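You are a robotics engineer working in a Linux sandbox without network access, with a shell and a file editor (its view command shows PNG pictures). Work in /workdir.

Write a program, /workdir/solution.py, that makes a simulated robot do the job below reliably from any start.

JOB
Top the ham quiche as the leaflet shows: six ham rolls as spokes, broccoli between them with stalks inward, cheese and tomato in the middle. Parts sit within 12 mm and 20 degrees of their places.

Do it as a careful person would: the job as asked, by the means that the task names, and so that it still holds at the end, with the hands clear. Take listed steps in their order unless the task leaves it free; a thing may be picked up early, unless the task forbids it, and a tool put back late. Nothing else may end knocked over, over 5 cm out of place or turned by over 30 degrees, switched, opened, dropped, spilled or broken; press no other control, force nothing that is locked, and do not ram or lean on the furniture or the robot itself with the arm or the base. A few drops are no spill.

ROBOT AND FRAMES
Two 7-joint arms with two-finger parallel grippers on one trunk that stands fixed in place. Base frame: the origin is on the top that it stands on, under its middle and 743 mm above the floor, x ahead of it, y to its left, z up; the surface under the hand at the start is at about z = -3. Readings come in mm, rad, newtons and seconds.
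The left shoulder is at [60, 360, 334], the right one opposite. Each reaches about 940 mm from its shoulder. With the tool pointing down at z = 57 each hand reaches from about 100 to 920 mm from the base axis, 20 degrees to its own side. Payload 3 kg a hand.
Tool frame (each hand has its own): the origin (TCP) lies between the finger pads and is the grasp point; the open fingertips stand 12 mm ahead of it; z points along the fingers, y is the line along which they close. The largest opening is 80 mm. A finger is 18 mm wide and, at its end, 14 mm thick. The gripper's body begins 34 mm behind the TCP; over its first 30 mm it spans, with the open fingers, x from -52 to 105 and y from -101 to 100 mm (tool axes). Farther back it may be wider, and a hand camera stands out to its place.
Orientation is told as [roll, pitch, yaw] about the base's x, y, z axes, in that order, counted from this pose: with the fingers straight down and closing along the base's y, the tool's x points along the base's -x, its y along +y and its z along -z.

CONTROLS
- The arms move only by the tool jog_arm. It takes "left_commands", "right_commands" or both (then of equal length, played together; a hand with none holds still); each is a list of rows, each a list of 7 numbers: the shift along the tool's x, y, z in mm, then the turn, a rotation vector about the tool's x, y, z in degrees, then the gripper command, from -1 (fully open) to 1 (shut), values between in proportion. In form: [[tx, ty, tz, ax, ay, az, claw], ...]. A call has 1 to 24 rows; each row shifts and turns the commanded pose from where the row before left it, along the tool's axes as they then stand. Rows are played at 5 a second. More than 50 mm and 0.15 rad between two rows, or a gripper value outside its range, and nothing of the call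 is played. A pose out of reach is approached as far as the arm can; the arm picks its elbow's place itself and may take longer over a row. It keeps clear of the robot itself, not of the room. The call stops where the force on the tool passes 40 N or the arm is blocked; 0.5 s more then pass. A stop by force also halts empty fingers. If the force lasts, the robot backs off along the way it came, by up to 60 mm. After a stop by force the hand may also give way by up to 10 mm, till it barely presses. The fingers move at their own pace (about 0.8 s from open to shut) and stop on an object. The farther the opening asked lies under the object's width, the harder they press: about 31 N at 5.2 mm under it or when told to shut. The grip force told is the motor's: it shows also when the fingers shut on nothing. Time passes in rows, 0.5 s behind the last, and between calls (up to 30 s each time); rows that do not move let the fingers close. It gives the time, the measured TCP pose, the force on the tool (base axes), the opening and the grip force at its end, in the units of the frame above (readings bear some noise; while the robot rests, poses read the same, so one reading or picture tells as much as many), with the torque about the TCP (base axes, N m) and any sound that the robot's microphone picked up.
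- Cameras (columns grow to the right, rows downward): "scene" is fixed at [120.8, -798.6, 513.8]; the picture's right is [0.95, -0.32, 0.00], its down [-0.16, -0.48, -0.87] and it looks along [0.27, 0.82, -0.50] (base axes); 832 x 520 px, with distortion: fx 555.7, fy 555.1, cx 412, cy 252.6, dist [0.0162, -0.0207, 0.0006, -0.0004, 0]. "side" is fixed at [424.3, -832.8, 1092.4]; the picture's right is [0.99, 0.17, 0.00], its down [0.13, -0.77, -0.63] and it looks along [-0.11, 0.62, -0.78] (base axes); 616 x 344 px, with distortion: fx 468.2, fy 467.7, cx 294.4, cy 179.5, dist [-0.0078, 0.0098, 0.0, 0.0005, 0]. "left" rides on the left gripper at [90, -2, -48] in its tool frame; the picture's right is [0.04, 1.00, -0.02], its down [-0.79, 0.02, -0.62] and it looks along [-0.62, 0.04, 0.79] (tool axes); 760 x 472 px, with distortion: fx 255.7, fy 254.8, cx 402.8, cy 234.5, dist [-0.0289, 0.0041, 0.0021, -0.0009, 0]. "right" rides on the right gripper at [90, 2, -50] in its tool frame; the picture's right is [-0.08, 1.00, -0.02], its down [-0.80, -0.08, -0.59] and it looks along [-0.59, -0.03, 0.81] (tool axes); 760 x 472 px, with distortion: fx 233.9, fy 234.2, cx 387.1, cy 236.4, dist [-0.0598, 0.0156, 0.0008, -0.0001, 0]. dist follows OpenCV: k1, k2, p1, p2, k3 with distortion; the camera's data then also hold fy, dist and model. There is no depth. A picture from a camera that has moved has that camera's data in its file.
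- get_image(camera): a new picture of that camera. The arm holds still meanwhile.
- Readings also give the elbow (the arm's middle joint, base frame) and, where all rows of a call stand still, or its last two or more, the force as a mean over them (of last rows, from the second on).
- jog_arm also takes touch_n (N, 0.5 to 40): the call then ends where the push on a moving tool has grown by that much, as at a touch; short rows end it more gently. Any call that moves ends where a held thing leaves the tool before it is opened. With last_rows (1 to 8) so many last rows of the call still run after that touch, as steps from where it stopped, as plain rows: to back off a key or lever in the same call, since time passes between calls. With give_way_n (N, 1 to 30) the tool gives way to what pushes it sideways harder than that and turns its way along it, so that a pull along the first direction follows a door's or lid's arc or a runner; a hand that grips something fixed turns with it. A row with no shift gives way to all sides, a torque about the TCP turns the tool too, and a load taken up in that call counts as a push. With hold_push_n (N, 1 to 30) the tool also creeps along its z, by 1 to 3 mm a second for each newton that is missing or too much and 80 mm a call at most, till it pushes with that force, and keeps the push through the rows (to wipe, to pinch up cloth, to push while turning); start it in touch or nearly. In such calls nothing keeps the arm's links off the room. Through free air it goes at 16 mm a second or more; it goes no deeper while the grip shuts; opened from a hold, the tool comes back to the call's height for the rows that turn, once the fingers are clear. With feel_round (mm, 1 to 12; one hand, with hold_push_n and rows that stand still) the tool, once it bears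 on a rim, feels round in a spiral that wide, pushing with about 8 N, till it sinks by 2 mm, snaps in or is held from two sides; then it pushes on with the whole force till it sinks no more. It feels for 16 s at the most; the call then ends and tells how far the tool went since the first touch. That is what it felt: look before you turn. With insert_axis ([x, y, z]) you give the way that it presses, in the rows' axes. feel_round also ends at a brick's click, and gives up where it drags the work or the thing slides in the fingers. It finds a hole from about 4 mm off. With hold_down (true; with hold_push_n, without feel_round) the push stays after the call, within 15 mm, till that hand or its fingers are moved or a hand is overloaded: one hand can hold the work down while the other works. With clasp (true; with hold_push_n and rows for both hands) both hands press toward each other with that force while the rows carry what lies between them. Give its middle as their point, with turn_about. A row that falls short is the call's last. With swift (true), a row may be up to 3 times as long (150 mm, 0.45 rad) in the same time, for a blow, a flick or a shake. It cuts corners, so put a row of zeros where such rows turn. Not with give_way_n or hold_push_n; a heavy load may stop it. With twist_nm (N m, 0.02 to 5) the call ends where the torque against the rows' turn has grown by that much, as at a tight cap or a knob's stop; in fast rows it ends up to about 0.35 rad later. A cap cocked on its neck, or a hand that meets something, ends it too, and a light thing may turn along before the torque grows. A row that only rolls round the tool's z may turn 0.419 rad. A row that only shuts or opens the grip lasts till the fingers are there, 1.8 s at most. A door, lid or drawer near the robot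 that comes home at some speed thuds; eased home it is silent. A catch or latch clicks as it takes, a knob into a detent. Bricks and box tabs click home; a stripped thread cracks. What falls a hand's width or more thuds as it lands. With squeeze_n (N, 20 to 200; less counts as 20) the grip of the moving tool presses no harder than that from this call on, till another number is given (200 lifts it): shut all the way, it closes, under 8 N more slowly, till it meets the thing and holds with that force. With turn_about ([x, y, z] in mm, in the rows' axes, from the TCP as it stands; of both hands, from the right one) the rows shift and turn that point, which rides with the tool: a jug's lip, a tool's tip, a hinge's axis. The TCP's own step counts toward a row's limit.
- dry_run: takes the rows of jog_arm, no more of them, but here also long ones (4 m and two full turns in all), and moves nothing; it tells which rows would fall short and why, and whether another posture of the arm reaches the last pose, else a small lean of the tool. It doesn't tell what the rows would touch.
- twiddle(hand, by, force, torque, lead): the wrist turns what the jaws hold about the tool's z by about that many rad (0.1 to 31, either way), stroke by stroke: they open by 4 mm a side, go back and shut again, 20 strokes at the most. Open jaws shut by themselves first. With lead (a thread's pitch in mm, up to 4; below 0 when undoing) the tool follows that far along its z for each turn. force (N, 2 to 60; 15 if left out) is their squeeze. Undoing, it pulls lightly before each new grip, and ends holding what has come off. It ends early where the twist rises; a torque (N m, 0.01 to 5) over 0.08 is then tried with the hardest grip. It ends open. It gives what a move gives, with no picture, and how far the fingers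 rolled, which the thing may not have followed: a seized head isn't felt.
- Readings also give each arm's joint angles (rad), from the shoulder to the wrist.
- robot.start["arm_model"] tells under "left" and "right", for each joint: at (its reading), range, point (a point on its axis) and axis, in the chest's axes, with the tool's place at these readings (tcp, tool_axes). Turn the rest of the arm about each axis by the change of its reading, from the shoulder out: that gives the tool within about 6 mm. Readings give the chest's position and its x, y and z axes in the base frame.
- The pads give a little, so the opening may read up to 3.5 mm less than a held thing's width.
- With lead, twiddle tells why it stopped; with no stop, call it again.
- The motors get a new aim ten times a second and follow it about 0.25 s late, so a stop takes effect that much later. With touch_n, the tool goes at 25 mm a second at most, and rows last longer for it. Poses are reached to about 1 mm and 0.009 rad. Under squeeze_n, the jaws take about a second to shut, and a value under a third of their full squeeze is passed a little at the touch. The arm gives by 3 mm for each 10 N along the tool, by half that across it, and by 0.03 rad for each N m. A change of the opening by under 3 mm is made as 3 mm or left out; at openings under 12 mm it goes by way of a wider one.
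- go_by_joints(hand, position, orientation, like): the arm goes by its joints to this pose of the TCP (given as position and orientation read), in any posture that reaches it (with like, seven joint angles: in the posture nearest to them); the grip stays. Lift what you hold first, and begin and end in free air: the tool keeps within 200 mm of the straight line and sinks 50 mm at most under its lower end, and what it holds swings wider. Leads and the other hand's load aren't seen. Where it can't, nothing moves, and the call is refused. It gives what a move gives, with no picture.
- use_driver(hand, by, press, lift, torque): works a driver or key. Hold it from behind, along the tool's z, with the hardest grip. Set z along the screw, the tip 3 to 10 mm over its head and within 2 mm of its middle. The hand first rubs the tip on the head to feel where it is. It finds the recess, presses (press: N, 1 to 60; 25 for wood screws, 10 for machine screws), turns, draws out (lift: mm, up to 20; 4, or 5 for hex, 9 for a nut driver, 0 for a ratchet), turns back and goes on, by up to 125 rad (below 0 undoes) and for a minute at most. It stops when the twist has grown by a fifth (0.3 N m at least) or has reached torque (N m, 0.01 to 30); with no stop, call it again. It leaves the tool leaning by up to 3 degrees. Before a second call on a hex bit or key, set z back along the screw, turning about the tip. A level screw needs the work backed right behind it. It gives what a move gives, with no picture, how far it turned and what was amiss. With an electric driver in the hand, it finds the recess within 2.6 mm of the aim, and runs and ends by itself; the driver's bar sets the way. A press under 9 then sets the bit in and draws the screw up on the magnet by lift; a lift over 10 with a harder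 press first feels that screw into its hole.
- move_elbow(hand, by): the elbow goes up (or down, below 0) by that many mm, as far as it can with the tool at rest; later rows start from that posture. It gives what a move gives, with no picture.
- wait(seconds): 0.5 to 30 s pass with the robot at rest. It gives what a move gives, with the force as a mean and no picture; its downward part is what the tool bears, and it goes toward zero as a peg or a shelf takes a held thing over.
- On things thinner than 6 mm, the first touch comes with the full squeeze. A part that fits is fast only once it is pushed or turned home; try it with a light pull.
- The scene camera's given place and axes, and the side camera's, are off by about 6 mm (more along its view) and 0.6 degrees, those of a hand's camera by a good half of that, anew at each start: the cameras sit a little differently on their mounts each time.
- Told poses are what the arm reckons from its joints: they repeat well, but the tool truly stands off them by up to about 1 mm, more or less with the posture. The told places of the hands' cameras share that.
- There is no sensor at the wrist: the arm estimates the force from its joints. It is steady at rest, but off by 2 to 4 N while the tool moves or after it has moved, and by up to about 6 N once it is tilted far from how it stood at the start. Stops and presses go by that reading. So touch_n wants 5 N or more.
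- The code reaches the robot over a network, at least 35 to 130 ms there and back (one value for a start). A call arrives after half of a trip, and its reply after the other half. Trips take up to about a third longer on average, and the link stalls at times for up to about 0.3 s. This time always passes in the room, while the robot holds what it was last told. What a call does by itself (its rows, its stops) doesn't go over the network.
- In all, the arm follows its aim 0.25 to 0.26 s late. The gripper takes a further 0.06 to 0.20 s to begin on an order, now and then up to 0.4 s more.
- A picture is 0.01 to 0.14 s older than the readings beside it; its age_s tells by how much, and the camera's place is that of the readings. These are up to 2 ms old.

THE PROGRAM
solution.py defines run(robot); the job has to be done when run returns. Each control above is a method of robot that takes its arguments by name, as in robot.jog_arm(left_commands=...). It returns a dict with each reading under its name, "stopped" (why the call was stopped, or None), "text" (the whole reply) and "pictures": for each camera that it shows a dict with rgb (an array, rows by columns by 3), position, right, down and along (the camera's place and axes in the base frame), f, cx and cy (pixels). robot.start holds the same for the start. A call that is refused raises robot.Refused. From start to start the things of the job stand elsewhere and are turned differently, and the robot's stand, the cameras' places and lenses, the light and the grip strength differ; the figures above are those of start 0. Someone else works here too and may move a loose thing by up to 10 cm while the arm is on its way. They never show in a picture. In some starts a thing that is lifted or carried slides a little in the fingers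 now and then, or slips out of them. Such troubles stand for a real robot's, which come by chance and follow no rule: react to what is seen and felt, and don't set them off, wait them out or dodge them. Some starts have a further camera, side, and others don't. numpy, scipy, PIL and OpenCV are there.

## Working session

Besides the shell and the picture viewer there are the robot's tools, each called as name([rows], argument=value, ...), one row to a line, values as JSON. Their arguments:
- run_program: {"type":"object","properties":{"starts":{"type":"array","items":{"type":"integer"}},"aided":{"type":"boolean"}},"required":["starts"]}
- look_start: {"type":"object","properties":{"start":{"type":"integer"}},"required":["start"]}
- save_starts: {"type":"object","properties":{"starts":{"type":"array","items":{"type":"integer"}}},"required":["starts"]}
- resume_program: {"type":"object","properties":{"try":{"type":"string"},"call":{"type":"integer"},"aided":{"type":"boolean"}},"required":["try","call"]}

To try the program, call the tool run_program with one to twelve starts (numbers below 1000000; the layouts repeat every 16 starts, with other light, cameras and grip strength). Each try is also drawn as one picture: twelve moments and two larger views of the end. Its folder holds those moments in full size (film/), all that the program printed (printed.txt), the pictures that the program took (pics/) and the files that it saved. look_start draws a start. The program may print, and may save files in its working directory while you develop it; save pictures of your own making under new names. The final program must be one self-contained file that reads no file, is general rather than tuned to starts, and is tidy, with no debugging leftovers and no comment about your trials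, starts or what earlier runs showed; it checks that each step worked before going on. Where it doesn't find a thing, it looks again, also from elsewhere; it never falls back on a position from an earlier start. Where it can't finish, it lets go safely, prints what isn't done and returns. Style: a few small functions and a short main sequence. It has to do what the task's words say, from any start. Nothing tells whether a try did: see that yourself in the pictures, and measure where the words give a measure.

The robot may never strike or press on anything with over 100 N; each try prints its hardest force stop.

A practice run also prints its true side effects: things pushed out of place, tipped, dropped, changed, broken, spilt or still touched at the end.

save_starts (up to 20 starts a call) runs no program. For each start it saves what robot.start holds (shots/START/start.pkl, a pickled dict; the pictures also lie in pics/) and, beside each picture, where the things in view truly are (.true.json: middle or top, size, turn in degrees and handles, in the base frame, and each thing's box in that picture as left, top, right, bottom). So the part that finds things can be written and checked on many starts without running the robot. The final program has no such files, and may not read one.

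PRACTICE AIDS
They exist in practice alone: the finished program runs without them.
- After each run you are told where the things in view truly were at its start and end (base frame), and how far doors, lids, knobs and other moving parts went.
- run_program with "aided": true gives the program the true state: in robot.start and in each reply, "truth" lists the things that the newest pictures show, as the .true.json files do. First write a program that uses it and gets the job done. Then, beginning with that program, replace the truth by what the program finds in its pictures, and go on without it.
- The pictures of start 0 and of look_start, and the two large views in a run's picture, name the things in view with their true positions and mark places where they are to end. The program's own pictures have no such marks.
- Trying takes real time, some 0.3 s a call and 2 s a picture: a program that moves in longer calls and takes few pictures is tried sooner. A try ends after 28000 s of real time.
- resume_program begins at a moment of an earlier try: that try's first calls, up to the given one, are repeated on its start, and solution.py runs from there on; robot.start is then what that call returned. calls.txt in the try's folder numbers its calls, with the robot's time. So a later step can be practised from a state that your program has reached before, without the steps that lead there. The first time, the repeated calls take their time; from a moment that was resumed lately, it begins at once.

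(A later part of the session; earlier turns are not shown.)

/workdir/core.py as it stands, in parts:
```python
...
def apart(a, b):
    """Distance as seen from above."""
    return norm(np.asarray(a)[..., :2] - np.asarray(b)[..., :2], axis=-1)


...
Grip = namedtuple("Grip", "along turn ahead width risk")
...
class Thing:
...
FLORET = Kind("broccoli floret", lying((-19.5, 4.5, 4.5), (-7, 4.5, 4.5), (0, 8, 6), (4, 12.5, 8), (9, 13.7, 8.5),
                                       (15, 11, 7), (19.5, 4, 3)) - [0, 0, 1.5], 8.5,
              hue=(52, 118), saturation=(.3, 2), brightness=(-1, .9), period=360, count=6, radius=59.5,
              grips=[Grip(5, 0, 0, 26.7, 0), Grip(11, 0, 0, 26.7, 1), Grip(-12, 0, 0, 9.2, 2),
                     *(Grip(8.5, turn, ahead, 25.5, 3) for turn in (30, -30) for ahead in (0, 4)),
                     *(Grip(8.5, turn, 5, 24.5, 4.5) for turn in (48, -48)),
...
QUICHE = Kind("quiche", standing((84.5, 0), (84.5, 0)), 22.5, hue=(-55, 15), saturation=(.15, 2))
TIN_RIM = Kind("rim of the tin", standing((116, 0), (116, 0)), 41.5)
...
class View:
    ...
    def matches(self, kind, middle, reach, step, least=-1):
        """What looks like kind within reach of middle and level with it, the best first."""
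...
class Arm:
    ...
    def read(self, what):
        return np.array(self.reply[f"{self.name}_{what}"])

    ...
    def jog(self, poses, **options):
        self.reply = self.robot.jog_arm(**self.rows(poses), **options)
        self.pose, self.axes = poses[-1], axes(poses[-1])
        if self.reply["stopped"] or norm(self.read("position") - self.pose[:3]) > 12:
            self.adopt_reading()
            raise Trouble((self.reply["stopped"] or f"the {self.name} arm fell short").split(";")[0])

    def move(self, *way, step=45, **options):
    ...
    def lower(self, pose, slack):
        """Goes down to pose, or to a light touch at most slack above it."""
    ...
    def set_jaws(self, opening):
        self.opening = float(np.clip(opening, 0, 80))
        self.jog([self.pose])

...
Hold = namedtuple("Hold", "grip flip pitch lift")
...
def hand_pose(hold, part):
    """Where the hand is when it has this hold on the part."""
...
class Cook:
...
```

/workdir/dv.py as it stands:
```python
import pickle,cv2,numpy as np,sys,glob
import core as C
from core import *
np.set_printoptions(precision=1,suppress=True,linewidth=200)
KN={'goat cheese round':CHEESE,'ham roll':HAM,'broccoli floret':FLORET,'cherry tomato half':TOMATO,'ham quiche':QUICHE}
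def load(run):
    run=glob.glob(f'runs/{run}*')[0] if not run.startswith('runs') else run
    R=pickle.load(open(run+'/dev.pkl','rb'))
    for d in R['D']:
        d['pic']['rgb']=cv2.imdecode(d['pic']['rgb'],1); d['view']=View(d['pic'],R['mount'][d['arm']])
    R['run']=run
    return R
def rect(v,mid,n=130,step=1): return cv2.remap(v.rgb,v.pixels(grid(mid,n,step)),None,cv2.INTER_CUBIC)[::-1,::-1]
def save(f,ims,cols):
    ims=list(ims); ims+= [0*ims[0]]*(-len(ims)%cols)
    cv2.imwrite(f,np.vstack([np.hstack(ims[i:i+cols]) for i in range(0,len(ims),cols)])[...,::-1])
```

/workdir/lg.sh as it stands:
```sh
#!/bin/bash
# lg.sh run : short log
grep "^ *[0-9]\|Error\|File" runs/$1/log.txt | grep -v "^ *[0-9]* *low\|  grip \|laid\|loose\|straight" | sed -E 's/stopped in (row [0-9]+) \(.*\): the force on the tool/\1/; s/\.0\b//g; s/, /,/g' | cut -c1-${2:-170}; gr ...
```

run_program(starts=[1,2,3,11,9,12], aided=true)

```text
start 1: the program ran to its end; ended at 1707 s after 1130 calls; force stops 0; side effects: none; picture: runs/021_start1/film.png
truly, at the start (base frame, mm): ham quiche middle [367.0, 87.0, 16.0], turned -104.0 degrees; broccoli floret middle [408.0, 410.0, 5.0], turned 77.0 degrees; broccoli floret middle [342.0, 388.0, 5.0], turned -164.0 degrees; broccoli floret middle [358.0, 323.0, 5.0], turned -69.0 degrees; broccoli floret middle [464.0, 376.0, 5.0], turned 136.0 degrees; broccoli floret middle [423.0, 344.0, 5.0], turned -89.0 degrees; broccoli floret middle [432.0, 278.0, 5.0], turned 46.0 degrees; ham roll middle [218.0, -96.0, 10.0], turned 103.0 degrees; ham roll middle [210.0, -156.0, 10.0], turned -3.0 degrees; ham roll middle [203.0, -224.0, 10.0], turned 121.0 degrees; ham roll middle [320.0, -131.0, 10.0], turned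 -63.0 degrees; ham roll middle [290.0, -165.0, 10.0], turned 121.0 degrees; ham roll middle [274.0, -245.0, 10.0], turned -133.0 degrees; goat cheese round middle [247.0, -302.0, 9.0], turned 82.0 degrees; cherry tomato half middle [166.0, -210.0, 11.0], turned 115.0 degrees; floret plate middle [410.0, 354.0, 5.0], turned -104.0 degrees
truly, at the end (base frame, mm): ham quiche middle [367.0, 87.0, 16.0], turned -104.0 degrees; broccoli floret middle [338.0, 141.0, 27.0], turned 120.0 degrees; broccoli floret middle [304.0, 87.0, 27.0], turned -180.0 degrees; broccoli floret middle [337.0, 32.0, 27.0], turned -120.0 degrees; broccoli floret middle [397.0, 140.0, 27.0], turned 60.0 degrees; broccoli floret middle [400.0, 33.0, 27.0], turned -60.0 degrees; broccoli floret middle [430.0, 87.0, 27.0], turned 0.0 degrees; ham roll middle [417.0, 58.0, 26.0], turned 150.0 degrees; ham roll middle [417.0, 115.0, 26.0], turned 30.0 degrees; ham roll middle [319.0, 116.0, 26.0], turned -30.0 degrees; ham roll middle [320.0, 59.0, 26.0], turned -151.0 degrees; ham roll middle [368.0, 32.0, 26.0], turned 90.0 degrees; ham roll middle [368.0, 142.0, 26.0], turned -90.0 degrees; goat cheese round middle [369.0, 85.0, 25.0], turned 142.0 degrees; cherry tomato half middle [368.0, 86.0, 40.0], turned 115.0 degrees; small salt pot middle [397.0, 781.0, 19.0], turned 77.0 degrees
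truly, parts that move: window handle turns from 0 (shut) to 90 (open) degrees: 0 at the start, 0 to 0 on the way, 0 at the end
ham roll: the quiche is not where it was; looking again
ham roll: the quiche is not where it was; looking again
ham roll: the fingers missed the ham roll; looking again
ham roll: stopped in row 6 (left hand): the held thing left the tool; looking again
ham roll: the quiche is not where it was; looking again
ham roll: the quiche is not where it was; looking again
ham roll: stopped in row 4 (right hand): the held thing left the tool; looking again
ham roll: the quiche is not where it was; looking again
ham roll: the quiche is not where it was; looking again
ham roll: the quiche is not where it was; looking again
The quiche is topped.

start 2: the program ran to its end; ended at 1955 s after 1536 calls; force stops 1, the hardest at 40 N; side effects: none; picture: runs/021_start2/film.png
truly, at the start (base frame, mm): ham quiche middle [342.0, -118.0, 22.0], turned -76.0 degrees; broccoli floret middle [279.0, 236.0, 11.0], turned 85.0 degrees; broccoli floret middle [222.0, 211.0, 11.0], turned -103.0 degrees; broccoli floret middle [272.0, 134.0, 11.0], turned -121.0 degrees; broccoli floret middle [329.0, 257.0, 11.0], turned -149.0 degrees; broccoli floret middle [341.0, 192.0, 11.0], turned 16.0 degrees; broccoli floret middle [316.0, 132.0, 11.0], turned 17.0 degrees; ham roll middle [307.0, -287.0, 17.0], turned -177.0 degrees; ham roll middle [282.0, -353.0, 17.0], turned -165.0 degrees; ham roll middle [309.0, -398.0, 17.0], turned 177.0 degrees; ham roll middle [391.0, -296.0, 17.0], turned 175.0 degrees; ham roll middle [375.0, -346.0, 17.0], turned -94.0 degrees; ham roll middle [376.0, -396.0, 17.0], turned -169.0 degrees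; goat cheese round middle [274.0, -488.0, 15.0], turned 160.0 degrees; cherry tomato half middle [210.0, -316.0, 7.0], turned -105.0 degrees; quiche leaflet middle [607.0, -89.0, 131.0], turned -90.0 degrees
truly, at the end (base frame, mm): ham quiche middle [342.0, -118.0, 22.0], turned -76.0 degrees; broccoli floret middle [310.0, -64.0, 33.0], turned 120.0 degrees; broccoli floret middle [374.0, -173.0, 33.0], turned -60.0 degrees; broccoli floret middle [311.0, -174.0, 33.0], turned -118.0 degrees; broccoli floret middle [278.0, -120.0, 33.0], turned -177.0 degrees; broccoli floret middle [373.0, -64.0, 33.0], turned 60.0 degrees; broccoli floret middle [406.0, -118.0, 33.0], turned 0.0 degrees; ham roll middle [342.0, -175.0, 33.0], turned -90.0 degrees; ham roll middle [391.0, -91.0, 33.0], turned -150.0 degrees; ham roll middle [342.0, -63.0, 33.0], turned -91.0 degrees; ham roll middle [292.0, -92.0, 33.0], turned -30.0 degrees; ham roll middle [296.0, -146.0, 33.0], turned -150.0 degrees; ham roll middle [392.0, -148.0, 33.0], turned -31.0 degrees; goat cheese round middle [342.0, -121.0, 31.0], turned -80.0 degrees; cherry tomato half middle [342.0, -119.0, 46.0], turned 15.0 degrees; boiled egg middle [292.0, 661.0, 30.0], turned 94.0 degrees
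cheese round: stopped in row 7 (right hand): the force on the tool changed by as much as was asked; looking again
broccoli floret: the quiche is not where it was; looking again
ham roll: the quiche is not where it was; looking again
ham roll: the quiche is not where it was; looking again
ham roll: the quiche is not where it was; looking again
ham roll: the quiche is not where it was; looking again
ham roll: the quiche is not where it was; looking again
ham roll: the quiche is not where it was; looking again
ham roll: the quiche is not where it was; looking again
ham roll: stopped in row 1 (left hand): the force on the tool passed its limit at 40 N (the readings are from after the stop); looking again
tomato half: the quiche is not where it was; looking again
tomato half: the quiche is not where it was; looking again
tomato half: stopped in row 14 (right hand): the force on the tool changed by as much as was asked; looking again
The quiche is topped.

start 3: the program ran to its end; ended at 1899 s after 1329 calls; force stops 0; side effects: none; picture: runs/021_start3/film.png
truly, at the start (base frame, mm): ham quiche middle [361.0, -116.0, 14.0], turned -79.0 degrees; broccoli floret middle [190.0, 167.0, 3.0], turned -73.0 degrees; broccoli floret middle [233.0, 123.0, 3.0], turned 95.0 degrees; broccoli floret middle [247.0, 73.0, 3.0], turned 3.0 degrees; broccoli floret middle [249.0, 195.0, 3.0], turned -176.0 degrees; broccoli floret middle [278.0, 159.0, 3.0], turned -42.0 degrees; broccoli floret middle [329.0, 114.0, 3.0], turned -15.0 degrees; ham roll middle [319.0, -362.0, 8.0], turned -159.0 degrees; ham roll middle [343.0, -398.0, 8.0], turned 34.0 degrees; ham roll middle [341.0, -454.0, 8.0], turned 24.0 degrees; ham roll middle [429.0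, -308.0, 8.0], turned -13.0 degrees; ham roll middle [438.0, -367.0, 8.0], turned 21.0 degrees; ham roll middle [451.0, -427.0, 8.0], turned -71.0 degrees; goat cheese round middle [498.0, -428.0, 7.0], turned -56.0 degrees; cherry tomato half middle [232.0, -375.0, -2.0], turned -164.0 degrees; quiche leaflet middle [604.0, -74.0, 123.0], turned -76.0 degrees
truly, at the end (base frame, mm): ham quiche middle [361.0, -116.0, 14.0], turned -79.0 degrees; broccoli floret middle [301.0, -108.0, 25.0], turned 176.0 degrees; broccoli floret middle [394.0, -60.0, 25.0], turned 58.0 degrees; broccoli floret middle [425.0, -116.0, 25.0], turned 1.0 degrees; broccoli floret middle [334.0, -59.0, 25.0], turned 116.0 degrees; broccoli floret middle [325.0, -168.0, 25.0], turned -126.0 degrees; broccoli floret middle [394.0, -170.0, 25.0], turned -59.0 degrees; ham roll middle [314.0, -145.0, 24.0], turned -150.0 degrees; ham roll middle [410.0, -87.0, 24.0], turned 30.0 degrees; ham roll middle [413.0, -144.0, 24.0], turned 150.0 degrees; ham roll middle [362.0, -61.0, 24.0], turned 90.0 degrees; ham roll middle [311.0, -86.0, 24.0], turned -30.0 degrees; ham roll middle [362.0, -173.0, 24.0], turned 90.0 degrees; goat cheese round middle [361.0, -116.0, 23.0], turned 4.0 degrees; cherry tomato half middle [362.0, -113.0, 37.0], turned -102.0 degrees; small juice bottle middle [244.0, 547.0, 42.0], turned 104.0 degrees
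broccoli floret: the fingers missed the broccoli floret; looking again
ham roll: the quiche is not where it was; looking again
ham roll: the quiche is not where it was; looking again
ham roll: the quiche is not where it was; looking again
ham roll: the quiche is not where it was; looking again
ham roll: the quiche is not where it was; looking again
ham roll: the quiche is not where it was; looking again
ham roll: the quiche is not where it was; looking again
ham roll: stopped in row 14 (right hand): the held thing left the tool; looking again
ham roll: the quiche is not where it was; looking again
ham roll: the quiche is not where it was; looking again
ham roll: the quiche is not where it was; looking again
ham roll: the quiche is not where it was; looking again
ham roll: the quiche is not where it was; looking again
The quiche is topped.

start 11: the program ran to its end; ended at 2449 s after 1416 calls; force stops 0; side effects: floret broken; picture: runs/021_start11/film.png
truly, at the start (base frame, mm): ham quiche middle [331.0, 143.0, 21.0], turned 175.0 degrees; broccoli floret middle [281.0, 516.0, 10.0], turned -146.0 degrees; broccoli floret middle [298.0, 458.0, 10.0], turned -134.0 degrees; broccoli floret middle [303.0, 379.0, 10.0], turned -72.0 degrees; broccoli floret middle [379.0, 499.0, 10.0], turned 135.0 degrees; broccoli floret middle [341.0, 457.0, 10.0], turned -131.0 degrees; broccoli floret middle [377.0, 384.0, 10.0], turned 57.0 degrees; ham roll middle [305.0, -29.0, 15.0], turned -135.0 degrees; ham roll middle [276.0, -93.0, 15.0], turned -176.0 degrees; ham roll middle [275.0, -168.0, 15.0], turned 45.0 degrees; ham roll middle [368.0, -46.0, 15.0], turned -63.0 degrees; ham roll middle [347.0, -97.0, 15.0], turned 163.0 degrees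; ham roll middle [375.0, -138.0, 15.0], turned 22.0 degrees; goat cheese round middle [373.0, -206.0, 14.0], turned -113.0 degrees; cherry tomato half middle [286.0, -214.0, 16.0], turned 60.0 degrees; quiche leaflet middle [588.0, 140.0, 130.0], turned -90.0 degrees
truly, at the end (base frame, mm): ham quiche middle [331.0, 143.0, 21.0], turned 175.0 degrees; broccoli floret middle [395.0, 143.0, 32.0], turned 0.0 degrees; broccoli floret middle [298.0, 198.0, 32.0], turned 119.0 degrees; broccoli floret middle [362.0, 89.0, 32.0], turned -60.0 degrees; broccoli floret middle [271.0, 144.0, 32.0], turned -178.0 degrees; broccoli floret middle [363.0, 199.0, 32.0], turned 60.0 degrees; broccoli floret middle [300.0, 89.0, 32.0], turned -117.0 degrees; ham roll middle [280.0, 173.0, 31.0], turned -30.0 degrees; ham roll middle [330.0, 87.0, 31.0], turned -90.0 degrees; ham roll middle [332.0, 200.0, 31.0], turned 90.0 degrees; ham roll middle [380.0, 114.0, 31.0], turned 150.0 degrees; ham roll middle [381.0, 172.0, 31.0], turned 30.0 degrees; ham roll middle [282.0, 114.0, 31.0], turned -150.0 degrees; goat cheese round middle [332.0, 142.0, 30.0], turned -83.0 degrees; cherry tomato half middle [332.0, 141.0, 45.0], turned 120.0 degrees; small juice bottle middle [384.0, 833.0, 49.0], turned 91.0 degrees
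truly, parts that move: window handle turns from 0 (shut) to 90 (open) degrees: 0 at the start, 0 to 0 on the way, 0 at the end
broccoli floret: stopped in row 18 (right hand): the force on the tool changed by as much as was asked; looking again
ham roll: the quiche is not where it was; looking again
ham roll: the quiche is not where it was; looking again
ham roll: the quiche is not where it was; looking again
ham roll: the quiche is not where it was; looking again
ham roll: the quiche is not where it was; looking again
ham roll: the quiche is not where it was; looking again
ham roll: the quiche is not where it was; looking again
ham roll: the quiche is not where it was; looking again
ham roll: the quiche is not where it was; looking again
ham roll: the quiche is not where it was; looking again
ham roll: the quiche is not where it was; looking again
ham roll: the quiche is not where it was; looking again
ham roll: the quiche is not where it was; looking again
ham roll: the quiche is not where it was; looking again
tomato half: the quiche is not where it was; looking again
tomato half: the quiche is not where it was; looking again
The quiche is topped.

start 9: the program ran to its end; ended at 1912 s after 1140 calls; force stops 0; side effects: none; picture: runs/021_start9/film.png
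truly, at the start (base frame, mm): ham quiche middle [362.0, 74.0, 23.0], turned -89.0 degrees; broccoli floret middle [404.0, 526.0, 8.0], turned -177.0 degrees; broccoli floret middle [329.0, 388.0, 12.0], turned 20.0 degrees; broccoli floret middle [349.0, 345.0, 12.0], turned 163.0 degrees; broccoli floret middle [391.0, 443.0, 12.0], turned 56.0 degrees; broccoli floret middle [432.0, 387.0, 12.0], turned 94.0 degrees; broccoli floret middle [414.0, 324.0, 12.0], turned -107.0 degrees; ham roll middle [222.0, -105.0, 17.0], turned -14.0 degrees; ham roll middle [224.0, -156.0, 17.0], turned -26.0 degrees; ham roll middle [180.0, -195.0, 17.0], turned 157.0 degrees; ham roll middle [317.0, -121.0, 17.0], turned -18.0 degrees; ham roll middle [304.0, -176.0, 17.0], turned 24.0 degrees; ham roll middle [299.0, -222.0, 17.0], turned 161.0 degrees; goat cheese round middle [286.0, -310.0, 16.0], turned 42.0 degrees; cherry tomato half middle [237.0, -241.0, 17.0], turned -174.0 degrees; quiche leaflet middle [586.0, -1.0, 132.0], turned -105.0 degrees
truly, at the end (base frame, mm): ham quiche middle [362.0, 74.0, 23.0], turned -89.0 degrees; broccoli floret middle [424.0, 73.0, 34.0], turned 1.0 degrees; broccoli floret middle [394.0, 22.0, 34.0], turned -62.0 degrees; broccoli floret middle [330.0, 129.0, 34.0], turned 120.0 degrees; broccoli floret middle [396.0, 129.0, 34.0], turned 58.0 degrees; broccoli floret middle [298.0, 73.0, 34.0], turned -180.0 degrees; broccoli floret middle [328.0, 20.0, 34.0], turned -121.0 degrees; ham roll middle [312.0, 45.0, 33.0], turned -150.0 degrees; ham roll middle [361.0, 130.0, 33.0], turned 90.0 degrees; ham roll middle [311.0, 103.0, 33.0], turned 150.0 degrees; ham roll middle [412.0, 46.0, 33.0], turned 150.0 degrees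; ham roll middle [411.0, 102.0, 33.0], turned 30.0 degrees; ham roll middle [361.0, 16.0, 33.0], turned -90.0 degrees; goat cheese round middle [361.0, 72.0, 32.0], turned 102.0 degrees; cherry tomato half middle [362.0, 74.0, 46.0], turned -114.0 degrees; small salt pot middle [383.0, 775.0, 25.0], turned 78.0 degrees
broccoli floret: the fingers missed the broccoli floret; looking again
ham roll: the quiche is not where it was; looking again
ham roll: the quiche is not where it was; looking again
ham roll: the quiche is not where it was; looking again
ham roll: the quiche is not where it was; looking again
ham roll: the quiche is not where it was; looking again
ham roll: the quiche is not where it was; looking again
ham roll: the quiche is not where it was; looking again
tomato half: the quiche is not where it was; looking again
tomato half: the quiche is not where it was; looking again
tomato half: the quiche is not where it was; looking again
tomato half: the quiche is not where it was; looking again
tomato half: the quiche is not where it was; looking again
The quiche is topped.

start 12: the program ran to its end; ended at 1186 s after 681 calls; force stops 0; side effects: none; picture: runs/021_start12/film.png
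truly, at the start (base frame, mm): ham quiche middle [321.0, -125.0, 23.0], turned 7.0 degrees; broccoli floret middle [160.0, 242.0, 8.0], turned 110.0 degrees; broccoli floret middle [286.0, 191.0, 12.0], turned 56.0 degrees; broccoli floret middle [275.0, 117.0, 12.0], turned 59.0 degrees; broccoli floret middle [357.0, 240.0, 12.0], turned -134.0 degrees; broccoli floret middle [352.0, 163.0, 12.0], turned 103.0 degrees; broccoli floret middle [332.0, 118.0, 12.0], turned 178.0 degrees; ham roll middle [291.0, -322.0, 17.0], turned 17.0 degrees; ham roll middle [287.0, -363.0, 17.0], turned 12.0 degrees; ham roll middle [272.0, -414.0, 17.0], turned -17.0 degrees; ham roll middle [361.0, -300.0, 17.0], turned -23.0 degrees; ham roll middle [367.0, -370.0, 17.0], turned 173.0 degrees; ham roll middle [407.0, -406.0, 17.0], turned 12.0 degrees; goat cheese round middle [355.0, -527.0, 16.0], turned 126.0 degrees; cherry tomato half middle [223.0, -420.0, 8.0], turned 51.0 degrees; quiche leaflet middle [571.0, -50.0, 132.0], turned -83.0 degrees
truly, at the end (base frame, mm): ham quiche middle [321.0, -125.0, 23.0], turned 7.0 degrees; broccoli floret middle [350.0, -180.0, 33.0], turned -63.0 degrees; broccoli floret middle [354.0, -68.0, 34.0], turned 59.0 degrees; broccoli floret middle [288.0, -68.0, 34.0], turned 123.0 degrees; broccoli floret middle [289.0, -181.0, 34.0], turned -119.0 degrees; broccoli floret middle [384.0, -124.0, 34.0], turned -6.0 degrees; broccoli floret middle [257.0, -125.0, 34.0], turned 179.0 degrees; ham roll middle [321.0, -67.0, 33.0], turned 90.0 degrees; ham roll middle [272.0, -155.0, 33.0], turned 30.0 degrees; ham roll middle [274.0, -97.0, 33.0], turned 150.0 degrees; ham roll middle [321.0, -181.0, 33.0], turned 90.0 degrees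; ham roll middle [370.0, -153.0, 33.0], turned 150.0 degrees; ham roll middle [368.0, -98.0, 33.0], turned 30.0 degrees; goat cheese round middle [321.0, -126.0, 32.0], turned 96.0 degrees; cherry tomato half middle [322.0, -125.0, 47.0], turned 141.0 degrees; boiled egg middle [251.0, 650.0, 31.0], turned 96.0 degrees
broccoli floret: stopped in row 5 (left hand): the force on the tool changed by as much as was asked; looking again
broccoli floret: stopped in row 24 (right hand): the held thing left the tool; looking again
broccoli floret: stopped in row 1 (right hand): the held thing left the tool; looking again
ham roll: the quiche is not where it was; looking again
The quiche is topped.
```

```bash
cd /workdir
python3 - <<'E' 2>&1 | cut -c1-250 | tail -30
from dv import *
ims=[]
for r in '021_start3','021_start11','021_start9':
    R=load(r); q=[t for d in R['D'] for t in d['truth'] if t['name']=='ham quiche'][0]['centre']; n=0
    for d in [d for d in R['D'] if d['tag']=='put']:
        m=[d['view'].matches(K,[*q[:2],R['table']+K.level],60,2)[0] for K in (TIN_RIM,QUICHE)]
        if min(apart(x.at,q) for x in m)>10 or apart(m[1].at,q)>12:
            n+=1
            if n in (1,4): print(r,[((x.at-q)[:2],round(float(x.score),2)) for x in m]); ims.append(cv2.resize(d['pic']['rgb'],None,fx=.55,fy=.55,interpolation=cv2.INTER_AREA))
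save('a.png',ims,3)
E
grep -n "check_quiche\|is not where it was" core.py; ./lg.sh 021_start11 | head -32
```

```text
021_start3 [(array([0.5, 0.7]), 0.41), (array([8.2, 9.9]), 0.38)]
021_start3 [(array([1.4, 0.1]), 0.38), (array([-25.2,   9.2]), 0.3)]
021_start11 [(array([1.1, 0. ]), 0.38), (array([-10.1,  16.2]), 0.33)]
021_start11 [(array([-0.1,  0.1]), 0.4), (array([ 1.1, 55.2]), 0.3)]
021_start9 [(array([-2.1, -0.3]), 0.39), (array([15.1, 19.6]), 0.33)]
021_start9 [(array([-3.6,  1.6]), 0.41), (array([ 19. , -34.8]), 0.3)]
482:    def check_quiche(self, view, outlines):
488:        raise Trouble("the quiche is not where it was")
491:        self.middle[:2], self.laid = self.check_quiche(view, [TIN_RIM])[:2], []
750:            raise Trouble(f"the {part.kind.name} is not where it was")
767:                    raise Trouble("the quiche is not where it was")
  151 set up call 121 table -3 tall 2524 [[3.1,-3.4,3.6,0,0,0.1],[2.3,2.7,8.9,0.4,0.1,-0.3]]
  151 MOVE call 122 right c[373.1,-205.7,13.5]0(0.78) (0,90,0) (0,0,2.5) room 25.1 -> [331,143,40,120,0] room 29.6
  184 MOVE call 139 right b[303,379.1,9.5]289(0.75) (-12,0,0) (180,0,2.5) room 10.6 -> [356,99,40,480,0] room 17.5
  233 MOVE call 161 left b[298.7,458.4,9.5]227(0.64) (11,0,0) (180,20,2.5) room 8.9 -> [295,205,48,300,20] room 3.3
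  264 MOVE call 177 left b[342.2,457.7,9.5]230(0.72) (5,0,0) (180,10,2.5) room 22.2 -> [365,201,41,240,10] room 4.7
  301 plan left b[281.1,518.5,9.5]215(0.65) 3 targets False 0 dry runs 0s every row is in reach
  301 plan left b[378,383.3,9.5]57(0.67) 3 targets False 0 dry runs 0s every row is in reach
  311 MOVE call 198 right b[378,383.3,9.5]57(0.67) (8.5,-48,5) (180,30,5) room 1.7 -> [397,149,55,132,30] room 3.4
  325 TROUBLE in jog row 18 changed by as mu 
  389 plan left b[280.8,518.5,9.5]214(0.66) 3 targets False 0 dry runs 0s every row is in reach
  389 plan left b[378.1,383.3,9.5]56(0.66) 3 targets False 0 dry runs 0s every row is in reach
  399 MOVE call 252 right b[378.1,383.3,9.5]56(0.66) (8.5,-48,5) (180,40,5) room 1.6 -> [397,150,55,132,40] room 3.8
  414 TROUBLE in jog row 18 changed by as mu 
  450 MOVE call 274 left b[394.1,147.2,32]344(0.66) (-12,0,0) (0,0,2.5) room 13 -> [306,99,40,240,0] room 14
  482 plan left b[280.8,518.5,9.5]214(0.66) 2 targets False 0 dry runs 0s every row is in reach
  482 MOVE call 291 left b[379.6,499,9.5]133(0.69) (-12,0,0) (180,0,5) room 4.3 -> [280,144,42,360,0] room 15.5
  520 plan left b[280.8,518.5,9.5]214(0.66) 1 targets False 0 dry runs 0s every row is in reach
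  525 MOVE call 311 left b[280.8,518.5,9.5]214(0.66) (0,90,0) (0,48,2.5) room 3.6 -> [297,446,20,360,48] room 8
  609 MOVE call 367 left b[294.2,445.9,9.5]271(0.61) (5,0,0) (180,30,2.5) room 13.7 -> [396,144,42,180,30] room 5.7
  652 MOVE call 386 left h[275.5,-167.7,15]46(0.87) (0,0,0) (180,0,5) room 6.4 -> [331,200,50,270,0] room 4.7
  702 MOVE call 408 right h[276.2,-92.7,15]5(0.88) (0,0,0) (180,0,5) room 11.1 -> [283,171,52,510,0] room 6.6
  730 TROUBLE in jog row 16 changed by as mu 
  730 TROUBLE in put the quiche is not where it was 
  785 MOVE call 460 right h[272.3,-92.7,15]6(0.89) (-7,0,0) (0,0,5) room 14.7 -> [289,168,52,150,0] room 6.5
  814 TROUBLE in jog row 16 changed by as mu 
  814 TROUBLE in put the quiche is not where it was 
  871 MOVE call 514 right h[272.5,-92.1,15]6(0.90) (0,0,0) (180,10,5) room 13.2 -> [281,171,53,510,10] room 6.6
  899 TROUBLE in jog row 16 changed by as mu 
  899 TROUBLE in put the quiche is not where it was 
  967 MOVE call 571 left h[272.2,-91.7,15]6(0.89) (0,0,0) (180,0,5) room 10.7 -> [331,87,52,630,0] room 7.5
 1002 MOVE call 588 left h[347.6,-96.2,15]162(0.89) (0,0,0) (180,0,5) room 6.8 -> [380,172,50,210,0] room 4
 1048 MOVE call 609 right h[375.7,-138.4,15]23(0.88) (7,0,0) (0,10,5) room 24 -> [276,176,53,150,10] room 6.6
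```

```bash
cd /workdir && for r in runs/021*; do grep -A2 "MOVE" $r/log.txt | grep "MOVE\|  grip" ; done | awk '/MOVE/{split($0,a,"\\) \\(");k=substr($6,1,1); g=a[2]; next}{ if(k=="b"||$5>12) print k, g, $3,$4,$5}' | sed 's/5.99*/6/; s/, /,/g' | sort | awk '{k=$1" "$2; s[k]=s[k]" "$4"/"$5} END{for(k in s) print k, s[k]}'; c(){ sed -E 's/stopped in (row [0-9]+) \(.*\): the (force on the tool)?/\1/; s/\.0\b//g; s/, /,/g' | grep -v "laid\|loose" | cut -c1-170; }; sed -n '/ 311 MOVE/,/ 482 MOVE/p' runs/021_start11/log.txt | grep -v plan | c; grep -A5 " 525 MOVE" runs/021_start11/log.txt | c; grep -B4 -A1 "passed its" runs/021_start2/log.txt | c; grep -h -B3 "held thing" runs/021*/log.txt | c
```

```text
t 0,75,0  26.6/13.5
h 7,0,0  17.3/12.2
t 0,90,0  26.6/14.2
h 0,0,0  17.2/12.4 17.2/12.6 17.2/13.5 17.2/14.7 17.3/13.9 17.3/14.1 17.3/14.2
b 5,0,0  25.1/7.4 25.3/13.4 25.4/12.0 25.4/14.0 25.6/10.6 25.6/8.3 25.7/10.3 26/10.6 26/7.2 26/7.2 26/7.9 26/8.4 26/9.7 26.0/8.3 26.0/8.5 26.1/10.1 26.3/8.1 26.3/8.2 26.4/7.9
b 11,0,0  25.3/13.6 25.6/10.3 26/7.4 26/8.8 26/9.2 26.0/9.0
h -7,0,0  17.2/12.7 17.3/13.6
b 0,90,0  37.0/7.5 37.1/6.0 37.4/5.5
b 8.5,-48,5  23.0/6.0
t 0,150,0  26.6/14.7
t 0,165,0  26.4/12.6
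b -12,0,0  10.0/15.9 7.3/26.3 7.4/24.8 7.7/13.7 7.7/15.0 7.7/15.3 7.7/7.1 7.9/15.0 8.0/7.3 8.0/8.0 8.1/17.4
b 8.5,30,0  22.4/10.4 23.7/3.8 23.9/3.6
  311 MOVE call 198 right b[378,383.3,9.5]57(0.67) (8.5,-48,5) (180,30,5) room 1.7 -> [397,149,55,132,30] room 3.4
  325 TROUBLE in jog row 18 changed by as mu 
  341   straight [-0.6,-0.8,-0.4,2.5,-0.3,1.4,0.3] 338.8 [0.1,-0.8,0,2.6,0,1.4,0.1] None
  399   straight [-0.5,-0.8,-0.4,2.5,-0.3,1.4,0.3] 397.2 [0.1,-0.8,0,2.6,0,1.4,0.1] None
  399 MOVE call 252 right b[378.1,383.3,9.5]56(0.66) (8.5,-48,5) (180,40,5) room 1.6 -> [397,150,55,132,40] room 3.8
  414 TROUBLE in jog row 18 changed by as mu 
  414   low [373.5,389.3,21.4,190.6,40] err [-0.1,0.5,1.6] F [-0.5,-0.7,1.8] w 29.8 0 J [1.2,1.2,0,1,-1,0.8,-1.4]
  416   grip 18.1 19.2 8.3
  428   low [396.9,150.1,54.9,132,40] err [-0,-0.1,0.1] F [0.4,-0.6,1.6] w 19.2 7.7 J [1.1,0.8,0,1.7,-0.7,1.1,-0.7]
  450   straight [-0.6,-0.8,-0.4,2.5,-0.3,1.4,0.3] 448.7 [0.1,-0.8,0,2.6,0,1.4,0.1] None
  450 MOVE call 274 left b[394.1,147.2,32]344(0.66) (-12,0,0) (0,0,2.5) room 13 -> [306,99,40,240,0] room 14
  460   low [383.3,150.8,38.6,342.1,0] err [-0.4,0.3,-0.1] F [0.4,-0.8,0.5] w 21.8 0.1 J [0.3,0.3,0.2,2.7,-0.3,0.1,0.5]
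  460   grip 5.999999999999999 7.7 7.1
  472   low [305.6,98.8,39.6,240,0] err [0.4,0,-0.3] F [0.2,1.1,1.8] w 7.7 6.7 J [0.4,0.3,0.3,2.8,-0.6,0.1,-0.9]
  482 MOVE call 291 left b[379.6,499,9.5]133(0.69) (-12,0,0) (180,0,5) room 4.3 -> [280,144,42,360,0] room 15.5
  525 MOVE call 311 left b[280.8,518.5,9.5]214(0.66) (0,90,0) (0,48,2.5) room 3.6 -> [297,446,20,360,48] room 8
  536   low [283.6,514,18.6,303.6,48] err [0.4,-0.8,0.4] F [-0.5,0.6,1.4] w 43.5 0 J [-0.5,0.4,0.2,2.8,-1.3,0.9,-0]
  537   grip 35.3 37.1 6
  550   low [297.3,446.4,19.6,360,48] err [0.6,-0.4,0.3] F [-2.3,2.1,1.4] w 37.1 5.4 J [-0.4,0.4,0.2,2.6,-0.3,1,0]
 1488 MOVE call 887 left h[390.3,-294,16.6]174(0.82) (0,0,0) (0,0,5) room 14.6 -> [294,-91,52,330,0] room 3.4
 1501   low [389.4,-293.9,26.2,174,0] err [-0.5,-0.6,0.2] F [-1.2,-0.4,1.4] w 32.6 0.2 J [0.9,1,0.3,1.3,-0.4,0.8,-2]
 1502   grip 15.3 17.5 9.4
 1517   low [293.5,-90.7,51.7,330,0] err [-0.5,-1.1,-0.4] F [-0.4,-1.4,0.3] w 17.5 10.2 J [1.2,0.4,-0.1,2.4,0.1,0.4,0.5]
 1518 TROUBLE in jog row 1 passed its limit a 
 1528   straight [0.3,-1.3,-0.8,2.5,-0.8,1.8,0.8] 1525.8 [0.1,-0.8,0,2.6,0,1.4,0.1] None
  792 MOVE call 524 left h[275.7,-245.1,10.7]119(0.76) (-7,0,0) (180,10,5) room 22.4 -> [368,23,47,630,10] room 3.7
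  802   low [280.7,-252.6,21.7,299.4,10] err [-0.2,-0.8,-0.2] F [-0.5,-0.6,1.2] w 32.5 0.2 J [0.9,0.9,0.4,1.6,-0.4,0.9,0.4]
  804   grip 15.3 17.6 8
  805 TROUBLE in jog row 6held thing left the tool 
--
 1164 MOVE call 774 right h[204.5,-159.4,10.7]-0(0.89) (0,0,0) (0,30,5) room 14.3 -> [317,57,49,210,30] room 4.5
 1174   low [208.6,-159.3,23.1,-0.2,30] err [-0.1,0.2,-0.3] F [1.3,-1.8,-0.6] w 33 0 J [0.3,0.2,0.4,2.9,0.6,0.5,0.2]
 1175   grip 15.3 17.6 8.2
 1176 TROUBLE in jog row 4held thing left the tool 
--
  439 MOVE call 264 right b[159.7,242.1,7.7]108(0.64) (8.5,30,0) (0,-15,5) room 1.7 -> [356,-186,59,330,-15] room 3.7
  452   low [156.9,249.4,18.7,139.1,-15] err [-0.6,-0.8,-0.4] F [0.8,-1.6,-1.4] w 30.6 0 J [0.9,0.8,0.5,2,-0.3,0.3,-0.9]
  453   grip 22.3 23.9 3.6
  460 TROUBLE in jog row 24held thing left the tool 
--
  525   straight [-0.1,-0.9,-0.7,2.5,-0.5,1.5,0.5] 522.9 [0.1,-0.8,0,2.6,0,1.4,0.1] None
  525 MOVE call 316 right b[302.9,-99.2,34.2]69(0.54) (8.5,30,0) (0,30,5) room 2.3 -> [360,-188,60,330,30] room 3.4
  535   low [304.7,-87.9,46.1,101.5,30] err [0.2,0.1,0.7] F [0.8,-0.9,-0.7] w 30.7 0.1 J [0.9,0.3,0.1,2.5,-0.6,0.8,-0.3]
  537 TROUBLE in jog row 1held thing left the tool 
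--
 1233 MOVE call 752 right h[451.2,-428,7.9]109(0.83) (-7,0,0) (180,0,5) room 30 -> [308,-84,48,510,0] room 15.6
 1245   low [453.8,-435.6,17.5,288.3,0] err [0.1,-0,-0.3] F [0.7,0.3,-0.8] w 32.9 0 J [-0.2,0.4,0,2.7,-0.1,0.1,1.1]
 1246   grip 15.3 17.8 9.5
 1251 TROUBLE in jog row 14held thing left the tool 
```

```bash
cd /workdir && ls runs | tr '\n' ' '; grep -l "squeeze\|grip_force" runs/0[01][0-35-9]*/solution.py | tr '\n' ' '; python3 - <<'E' 2>&1 | cut -c1-200 | tail
import pickle
R=pickle.load(open('runs/021_start11/dev.pkl','rb'))
print({k for d in R['D'] for t in d['truth'] for k in t})
last=None
for d in R['D']:
    for t in d['truth']:
        if 'broc' in t['name'] and abs(t['centre'][0]-378)<15 and abs(t['centre'][1]-384)<15 and t!=last: print(d['clock'],t); last=t
E
grep -h "  grip" runs/021*/log.txt | awk '$3>24.7&&$3<24.9' | tr '\n' ';'; grep -c "grip 5.9.* 2[0-9]\.[0-9]$" runs/021*/log.txt
```

```text
002_start0 004_start0 005_start11 006_start11 006_start27 007_start11 008_start11 008_start43 009_start11 009_start43 009_start59 009_start75 010_start11 010_start43 010_start59 011_start11 012_start11 013_start11 014_start0 014_start1 014_start2 014_start3 014_start4 014_start5 014_start6 014_start7 015_start15 016_start100 016_start101 016_start87 016_start88 016_start89 016_start90 016_start91 016_start92 016_start93 016_start94 016_start95 016_start96 017_start3 018_start3 019_start1 019_start11 019_start2 019_start3 020_start2 021_start1 021_start11 021_start12 021_start2 021_start3 021_start9 runs/005_start11/solution.py runs/006_start11/solution.py runs/006_start27/solution.py runs/007_start11/solution.py runs/008_start11/solution.py runs/008_start43/solution.py runs/009_start11/solution.py runs/009_start43/solution.py runs/009_start59/solution.py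 runs/009_start75/solution.py runs/010_start11/solution.py runs/010_start43/solution.py runs/010_start59/solution.py runs/011_start11/solution.py runs/012_start11/solution.py runs/013_start11/solution.py runs/017_start3/solution.py runs/018_start3/solution.py runs/019_start1/solution.py runs/019_start11/solution.py runs/019_start2/solution.py runs/019_start3/solution.py {'tilt', 'yaw', 'foot_top_z', 'size', 'name', 'centre'}
14.2 {'name': 'broccoli floret', 'centre': [377.0, 384.0, 10.0], 'size': [39.0, 28.0, 17.0], 'yaw': 57.0, 'tilt': 0, 'foot_top_z': [1.0, 19.0]}
 1674   grip 24.8 26.8 7.2; 2247   grip 24.8 27.2 8.7; 2332   grip 24.8 26.9 9.1; 2418   grip 24.8 26.9 8.5; 1153   grip 24.8 27.4 9.1; 1603   grip 24.8 27.0 9.1; 1716   grip 24.8 26.8 8.0; 1921   grip 24.8 27.2 9.2; 1866   grip 24.8 27.4 7.3; 1450   grip 24.8 26.6 13.5; 1534   grip 24.8 26.4 12.6; 1621   grip 24.8 26.6 14.2; 1700   grip 24.8 26.6 10.4; 1788   grip 24.8 26.6 14.7; 1877   grip 24.8 26.6 11.1;runs/021_start1/log.txt:0
runs/021_start11/log.txt:0
runs/021_start12/log.txt:0
runs/021_start2/log.txt:0
runs/021_start3/log.txt:0
runs/021_start9/log.txt:2
```

```bash
cd /workdir && for r in 009_start43 010_start11 010_start43 011_start11 012_start11 013_start11; do echo "== $r"; cut -c1-170 runs/$r/printed.txt | head -12; done
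```

```text
== 009_start43
== 010_start11
== 010_start43
== 011_start11
== 012_start11
Traceback (most recent call last):
  File "solution.py", line 56, in run
    A.go(([400,440,100],att(0))); c=np.array(tr('floret plate')[0]['centre'][:2])
                                             ~~~~~~~~~~~~~~~~~~^^^
IndexError: list index out of range
== 013_start11
```

```bash
cd /workdir && ls runs/010_start43; for r in 008_start43 009_start43 009_start59 010_start43 010_start59; do echo "== $r"; cat runs/$r/log*.txt 2>/dev/null | cut -c1-210 | head -9; done
```

```text
calls.txt
film
film.png
log.txt
pics
printed.txt
solution.py
== 008_start43
tomato 27 12 4 40.0>27.9/3 38.9>25.2/21 39.1>25.0/20 38.9>25.0/20 38.9>25.0/20 38.9>24.8/20
tomato 27 7 4 33.8>24.8/19 33.8>24.8/20 33.8>27.5/2 33.5>24.8/20 33.8>27.5/2 33.5>24.8/19
tomato 27 4 4 30.9>27.5/2 31.5>24.8/19 30.9>24.8/20 30.9>27.5/1 31.5>24.8/20 30.9>27.5/1
tomato 27 12 1 38.4>24.8/20 38.9>27.5/1 38.4>24.8/20 38.9>27.5/2 38.4>24.8/19 38.9>27.5/1
tomato 27 7 1 34.5>24.8/20 33.8>27.5/2 34.5>24.8/20 33.8>27.5/2 34.5>24.8/20 33.8>27.5/2
tomato 27 4 1 31.5>24.8/20 30.8>27.4/2 31.5>24.8/20 30.8>27.4/1 31.5>26.5/5 31.5>24.7/20
 [375.  505.6  25.7] [375.  505.6  25.7] [0.009, 0.002, -0.783] F [-2.2, 1.0, 2.9] w 41.8 f 0.1 stopped in row 3 (left hand): the force on the tool passed its limit at 45 N (the readings 100.7
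floret 27 9 4 35.9>26.9/0
floret 26 10 4 35.7>25.8/0
== 009_start43
shut 0.0/20
42.4:42.5/0,42.5/0(1.0) 42.1:42.5/0,42.5/0(1.0) 41.8:41.8/1,41.8/1(0.9) 41.5:42.0/0,42.0/0(1.0) 41.2:41.7/2,41.7/2(1.0) 40.9:41.7/2,41.7/3(1.0) 40.6:41.3/11,41.7/3(0.9) 40.3:41.3/6,41.3/7(1.2) 40.0:41.3/7,41.3/
== 009_start59
shut 0.0/28
42.4:42.3/0,42.3/0(0.9) 42.1:42.3/0,42.3/0(1.0) 41.8:42.3/0,42.3/0(1.0) 41.5:41.8/2,41.8/3(1.0) 41.2:41.5/3,41.5/4(0.9) 40.9:41.5/4,41.5/4(1.0) 40.6:41.5/3,41.5/4(1.0) 40.3:40.0/34,40.0/34(1.7) 40.0:41.5/5,41.5
== 010_start43
 [ 286.  -214.    21.5] [ 287.4 -213.9   21.9] [0.0, 0.0, -1.222] F [0.0, 0.3, -0.4] w 38.4 f 0.0  7.2
25.5:27.2/8,27.4/8 25.0:27.0/10,27.0/10 24.5:27.0/11,27.0/10 24.0:26.5/14,26.5/15 23.5:26.4/16,26.4/15 23.0:26.2/15,26.2/16
== 010_start59
 [ 286.  -214.    21.5] [ 286.3 -213.7   20.9] [0.003, 0.0, -1.218] F [-0.1, 0.2, 1.7] w 38.3 f 0.0  6.8
25.5:27.3/8,27.3/7 25.0:27.0/9,27.0/10 24.5:26.7/12,26.7/12 24.0:26.1/13,26.1/13 23.5:26.1/13,26.1/14 23.0:25.5/15,25.2/14
```

```bash
cd /workdir && awk '$2>411 && $2<418' runs/021_start11/calls.txt; cat > solution.py <<'E'
def run(robot):
    print(robot.start['right_grip_width'],robot.start['right_grip_force'])
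E
```

```text
257 413.7 s jog_arm
258 414.6 s jog_arm
259 415.9 s jog_arm
260 417.9 s jog_arm
```

resume_program(try="021_start11", call=258)

```text
start 11: the program ran to its end; ended at 415 s after 0 calls; force stops 0; side effects: floret broken; floret is still touched; picture: runs/022_start11/film.png
truly, at the start (base frame, mm): ham quiche middle [331.0, 143.0, 21.0], turned 175.0 degrees; broccoli floret middle [281.0, 516.0, 10.0], turned -146.0 degrees; broccoli floret middle [298.0, 458.0, 10.0], turned -134.0 degrees; broccoli floret middle [303.0, 379.0, 10.0], turned -72.0 degrees; broccoli floret middle [379.0, 499.0, 10.0], turned 135.0 degrees; broccoli floret middle [341.0, 457.0, 10.0], turned -131.0 degrees; broccoli floret middle [377.0, 384.0, 10.0], turned 57.0 degrees; ham roll middle [305.0, -29.0, 15.0], turned -135.0 degrees; ham roll middle [276.0, -93.0, 15.0], turned -176.0 degrees; ham roll middle [275.0, -168.0, 15.0], turned 45.0 degrees; ham roll middle [368.0, -46.0, 15.0], turned -63.0 degrees; ham roll middle [347.0, -97.0, 15.0], turned 163.0 degrees; ham roll middle [375.0, -138.0, 15.0], turned 22.0 degrees; goat cheese round middle [373.0, -206.0, 14.0], turned -113.0 degrees; cherry tomato half middle [286.0, -214.0, 16.0], turned 60.0 degrees; quiche leaflet middle [588.0, 140.0, 130.0], turned -90.0 degrees
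truly, at the end (base frame, mm): ham quiche middle [331.0, 143.0, 21.0], turned 175.0 degrees; broccoli floret middle [281.0, 516.0, 10.0], turned -146.0 degrees; broccoli floret middle [298.0, 198.0, 32.0], turned 119.0 degrees; broccoli floret middle [362.0, 89.0, 32.0], turned -60.0 degrees; broccoli floret middle [379.0, 498.0, 10.0], turned 135.0 degrees; broccoli floret middle [363.0, 199.0, 32.0], turned 60.0 degrees; broccoli floret middle [374.0, 384.0, 10.0], turned 46.0 degrees; ham roll middle [305.0, -29.0, 15.0], turned -135.0 degrees; ham roll middle [276.0, -93.0, 15.0], turned -176.0 degrees; ham roll middle [275.0, -168.0, 15.0], turned 45.0 degrees; ham roll middle [368.0, -46.0, 15.0], turned -63.0 degrees; ham roll middle [347.0, -97.0, 15.0], turned 163.0 degrees; ham roll middle [375.0, -138.0, 15.0], turned 22.0 degrees; goat cheese round middle [332.0, 142.0, 30.0], turned -83.0 degrees; cherry tomato half middle [286.0, -214.0, 16.0], turned 60.0 degrees; floret plate middle [328.0, 446.0, 10.0], turned -93.0 degrees
truly, parts that move: window handle turns from 0 (shut) to 90 (open) degrees: 0 at the start, 0 to 0 on the way, 0 at the end
21.4 14.6
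```

```bash
cd /workdir && cat core.py > solution.py; cat >> solution.py <<'E'
def run(robot):
    c=Cook(robot); a=c.arms[0]
    a.move([380,380,200,0,10])
    T=[t for t in robot.get_image(camera='left')['truth'] if 'broc' in t['name']]
    t=min(T,key=lambda t:apart(t['centre'],[432,387])); p=Thing(FLORET,np.array(t['centre']),t['yaw'])
    for g in FLORET.grips[0],FLORET.grips[2],Grip(0,90,0,38.5,0),Grip(8.5,30,0,24.5,0),Grip(8.5,-48,5,24.5,0):
        pose=hand_pose(Hold(g,180,0,2.5),p); a.opening=g.width+10; a.move(pose+[0,0,50,0,0]); a.lower(pose,3); o=[]
        for goal in g.width-3.2,g.width-3.2,g.width-1,0,0:
            a.opening=goal; a.jog([a.pose],squeeze_n=20); o.append('%.1f:%.1f/%.0f'%(goal,a.read('grip_width'),a.read('grip_force')))
            a.set_jaws(g.width+10)
        print(g[:3],*o); a.move(pose+[0,0,50,0,0])
E
```

```text
(no output)
```

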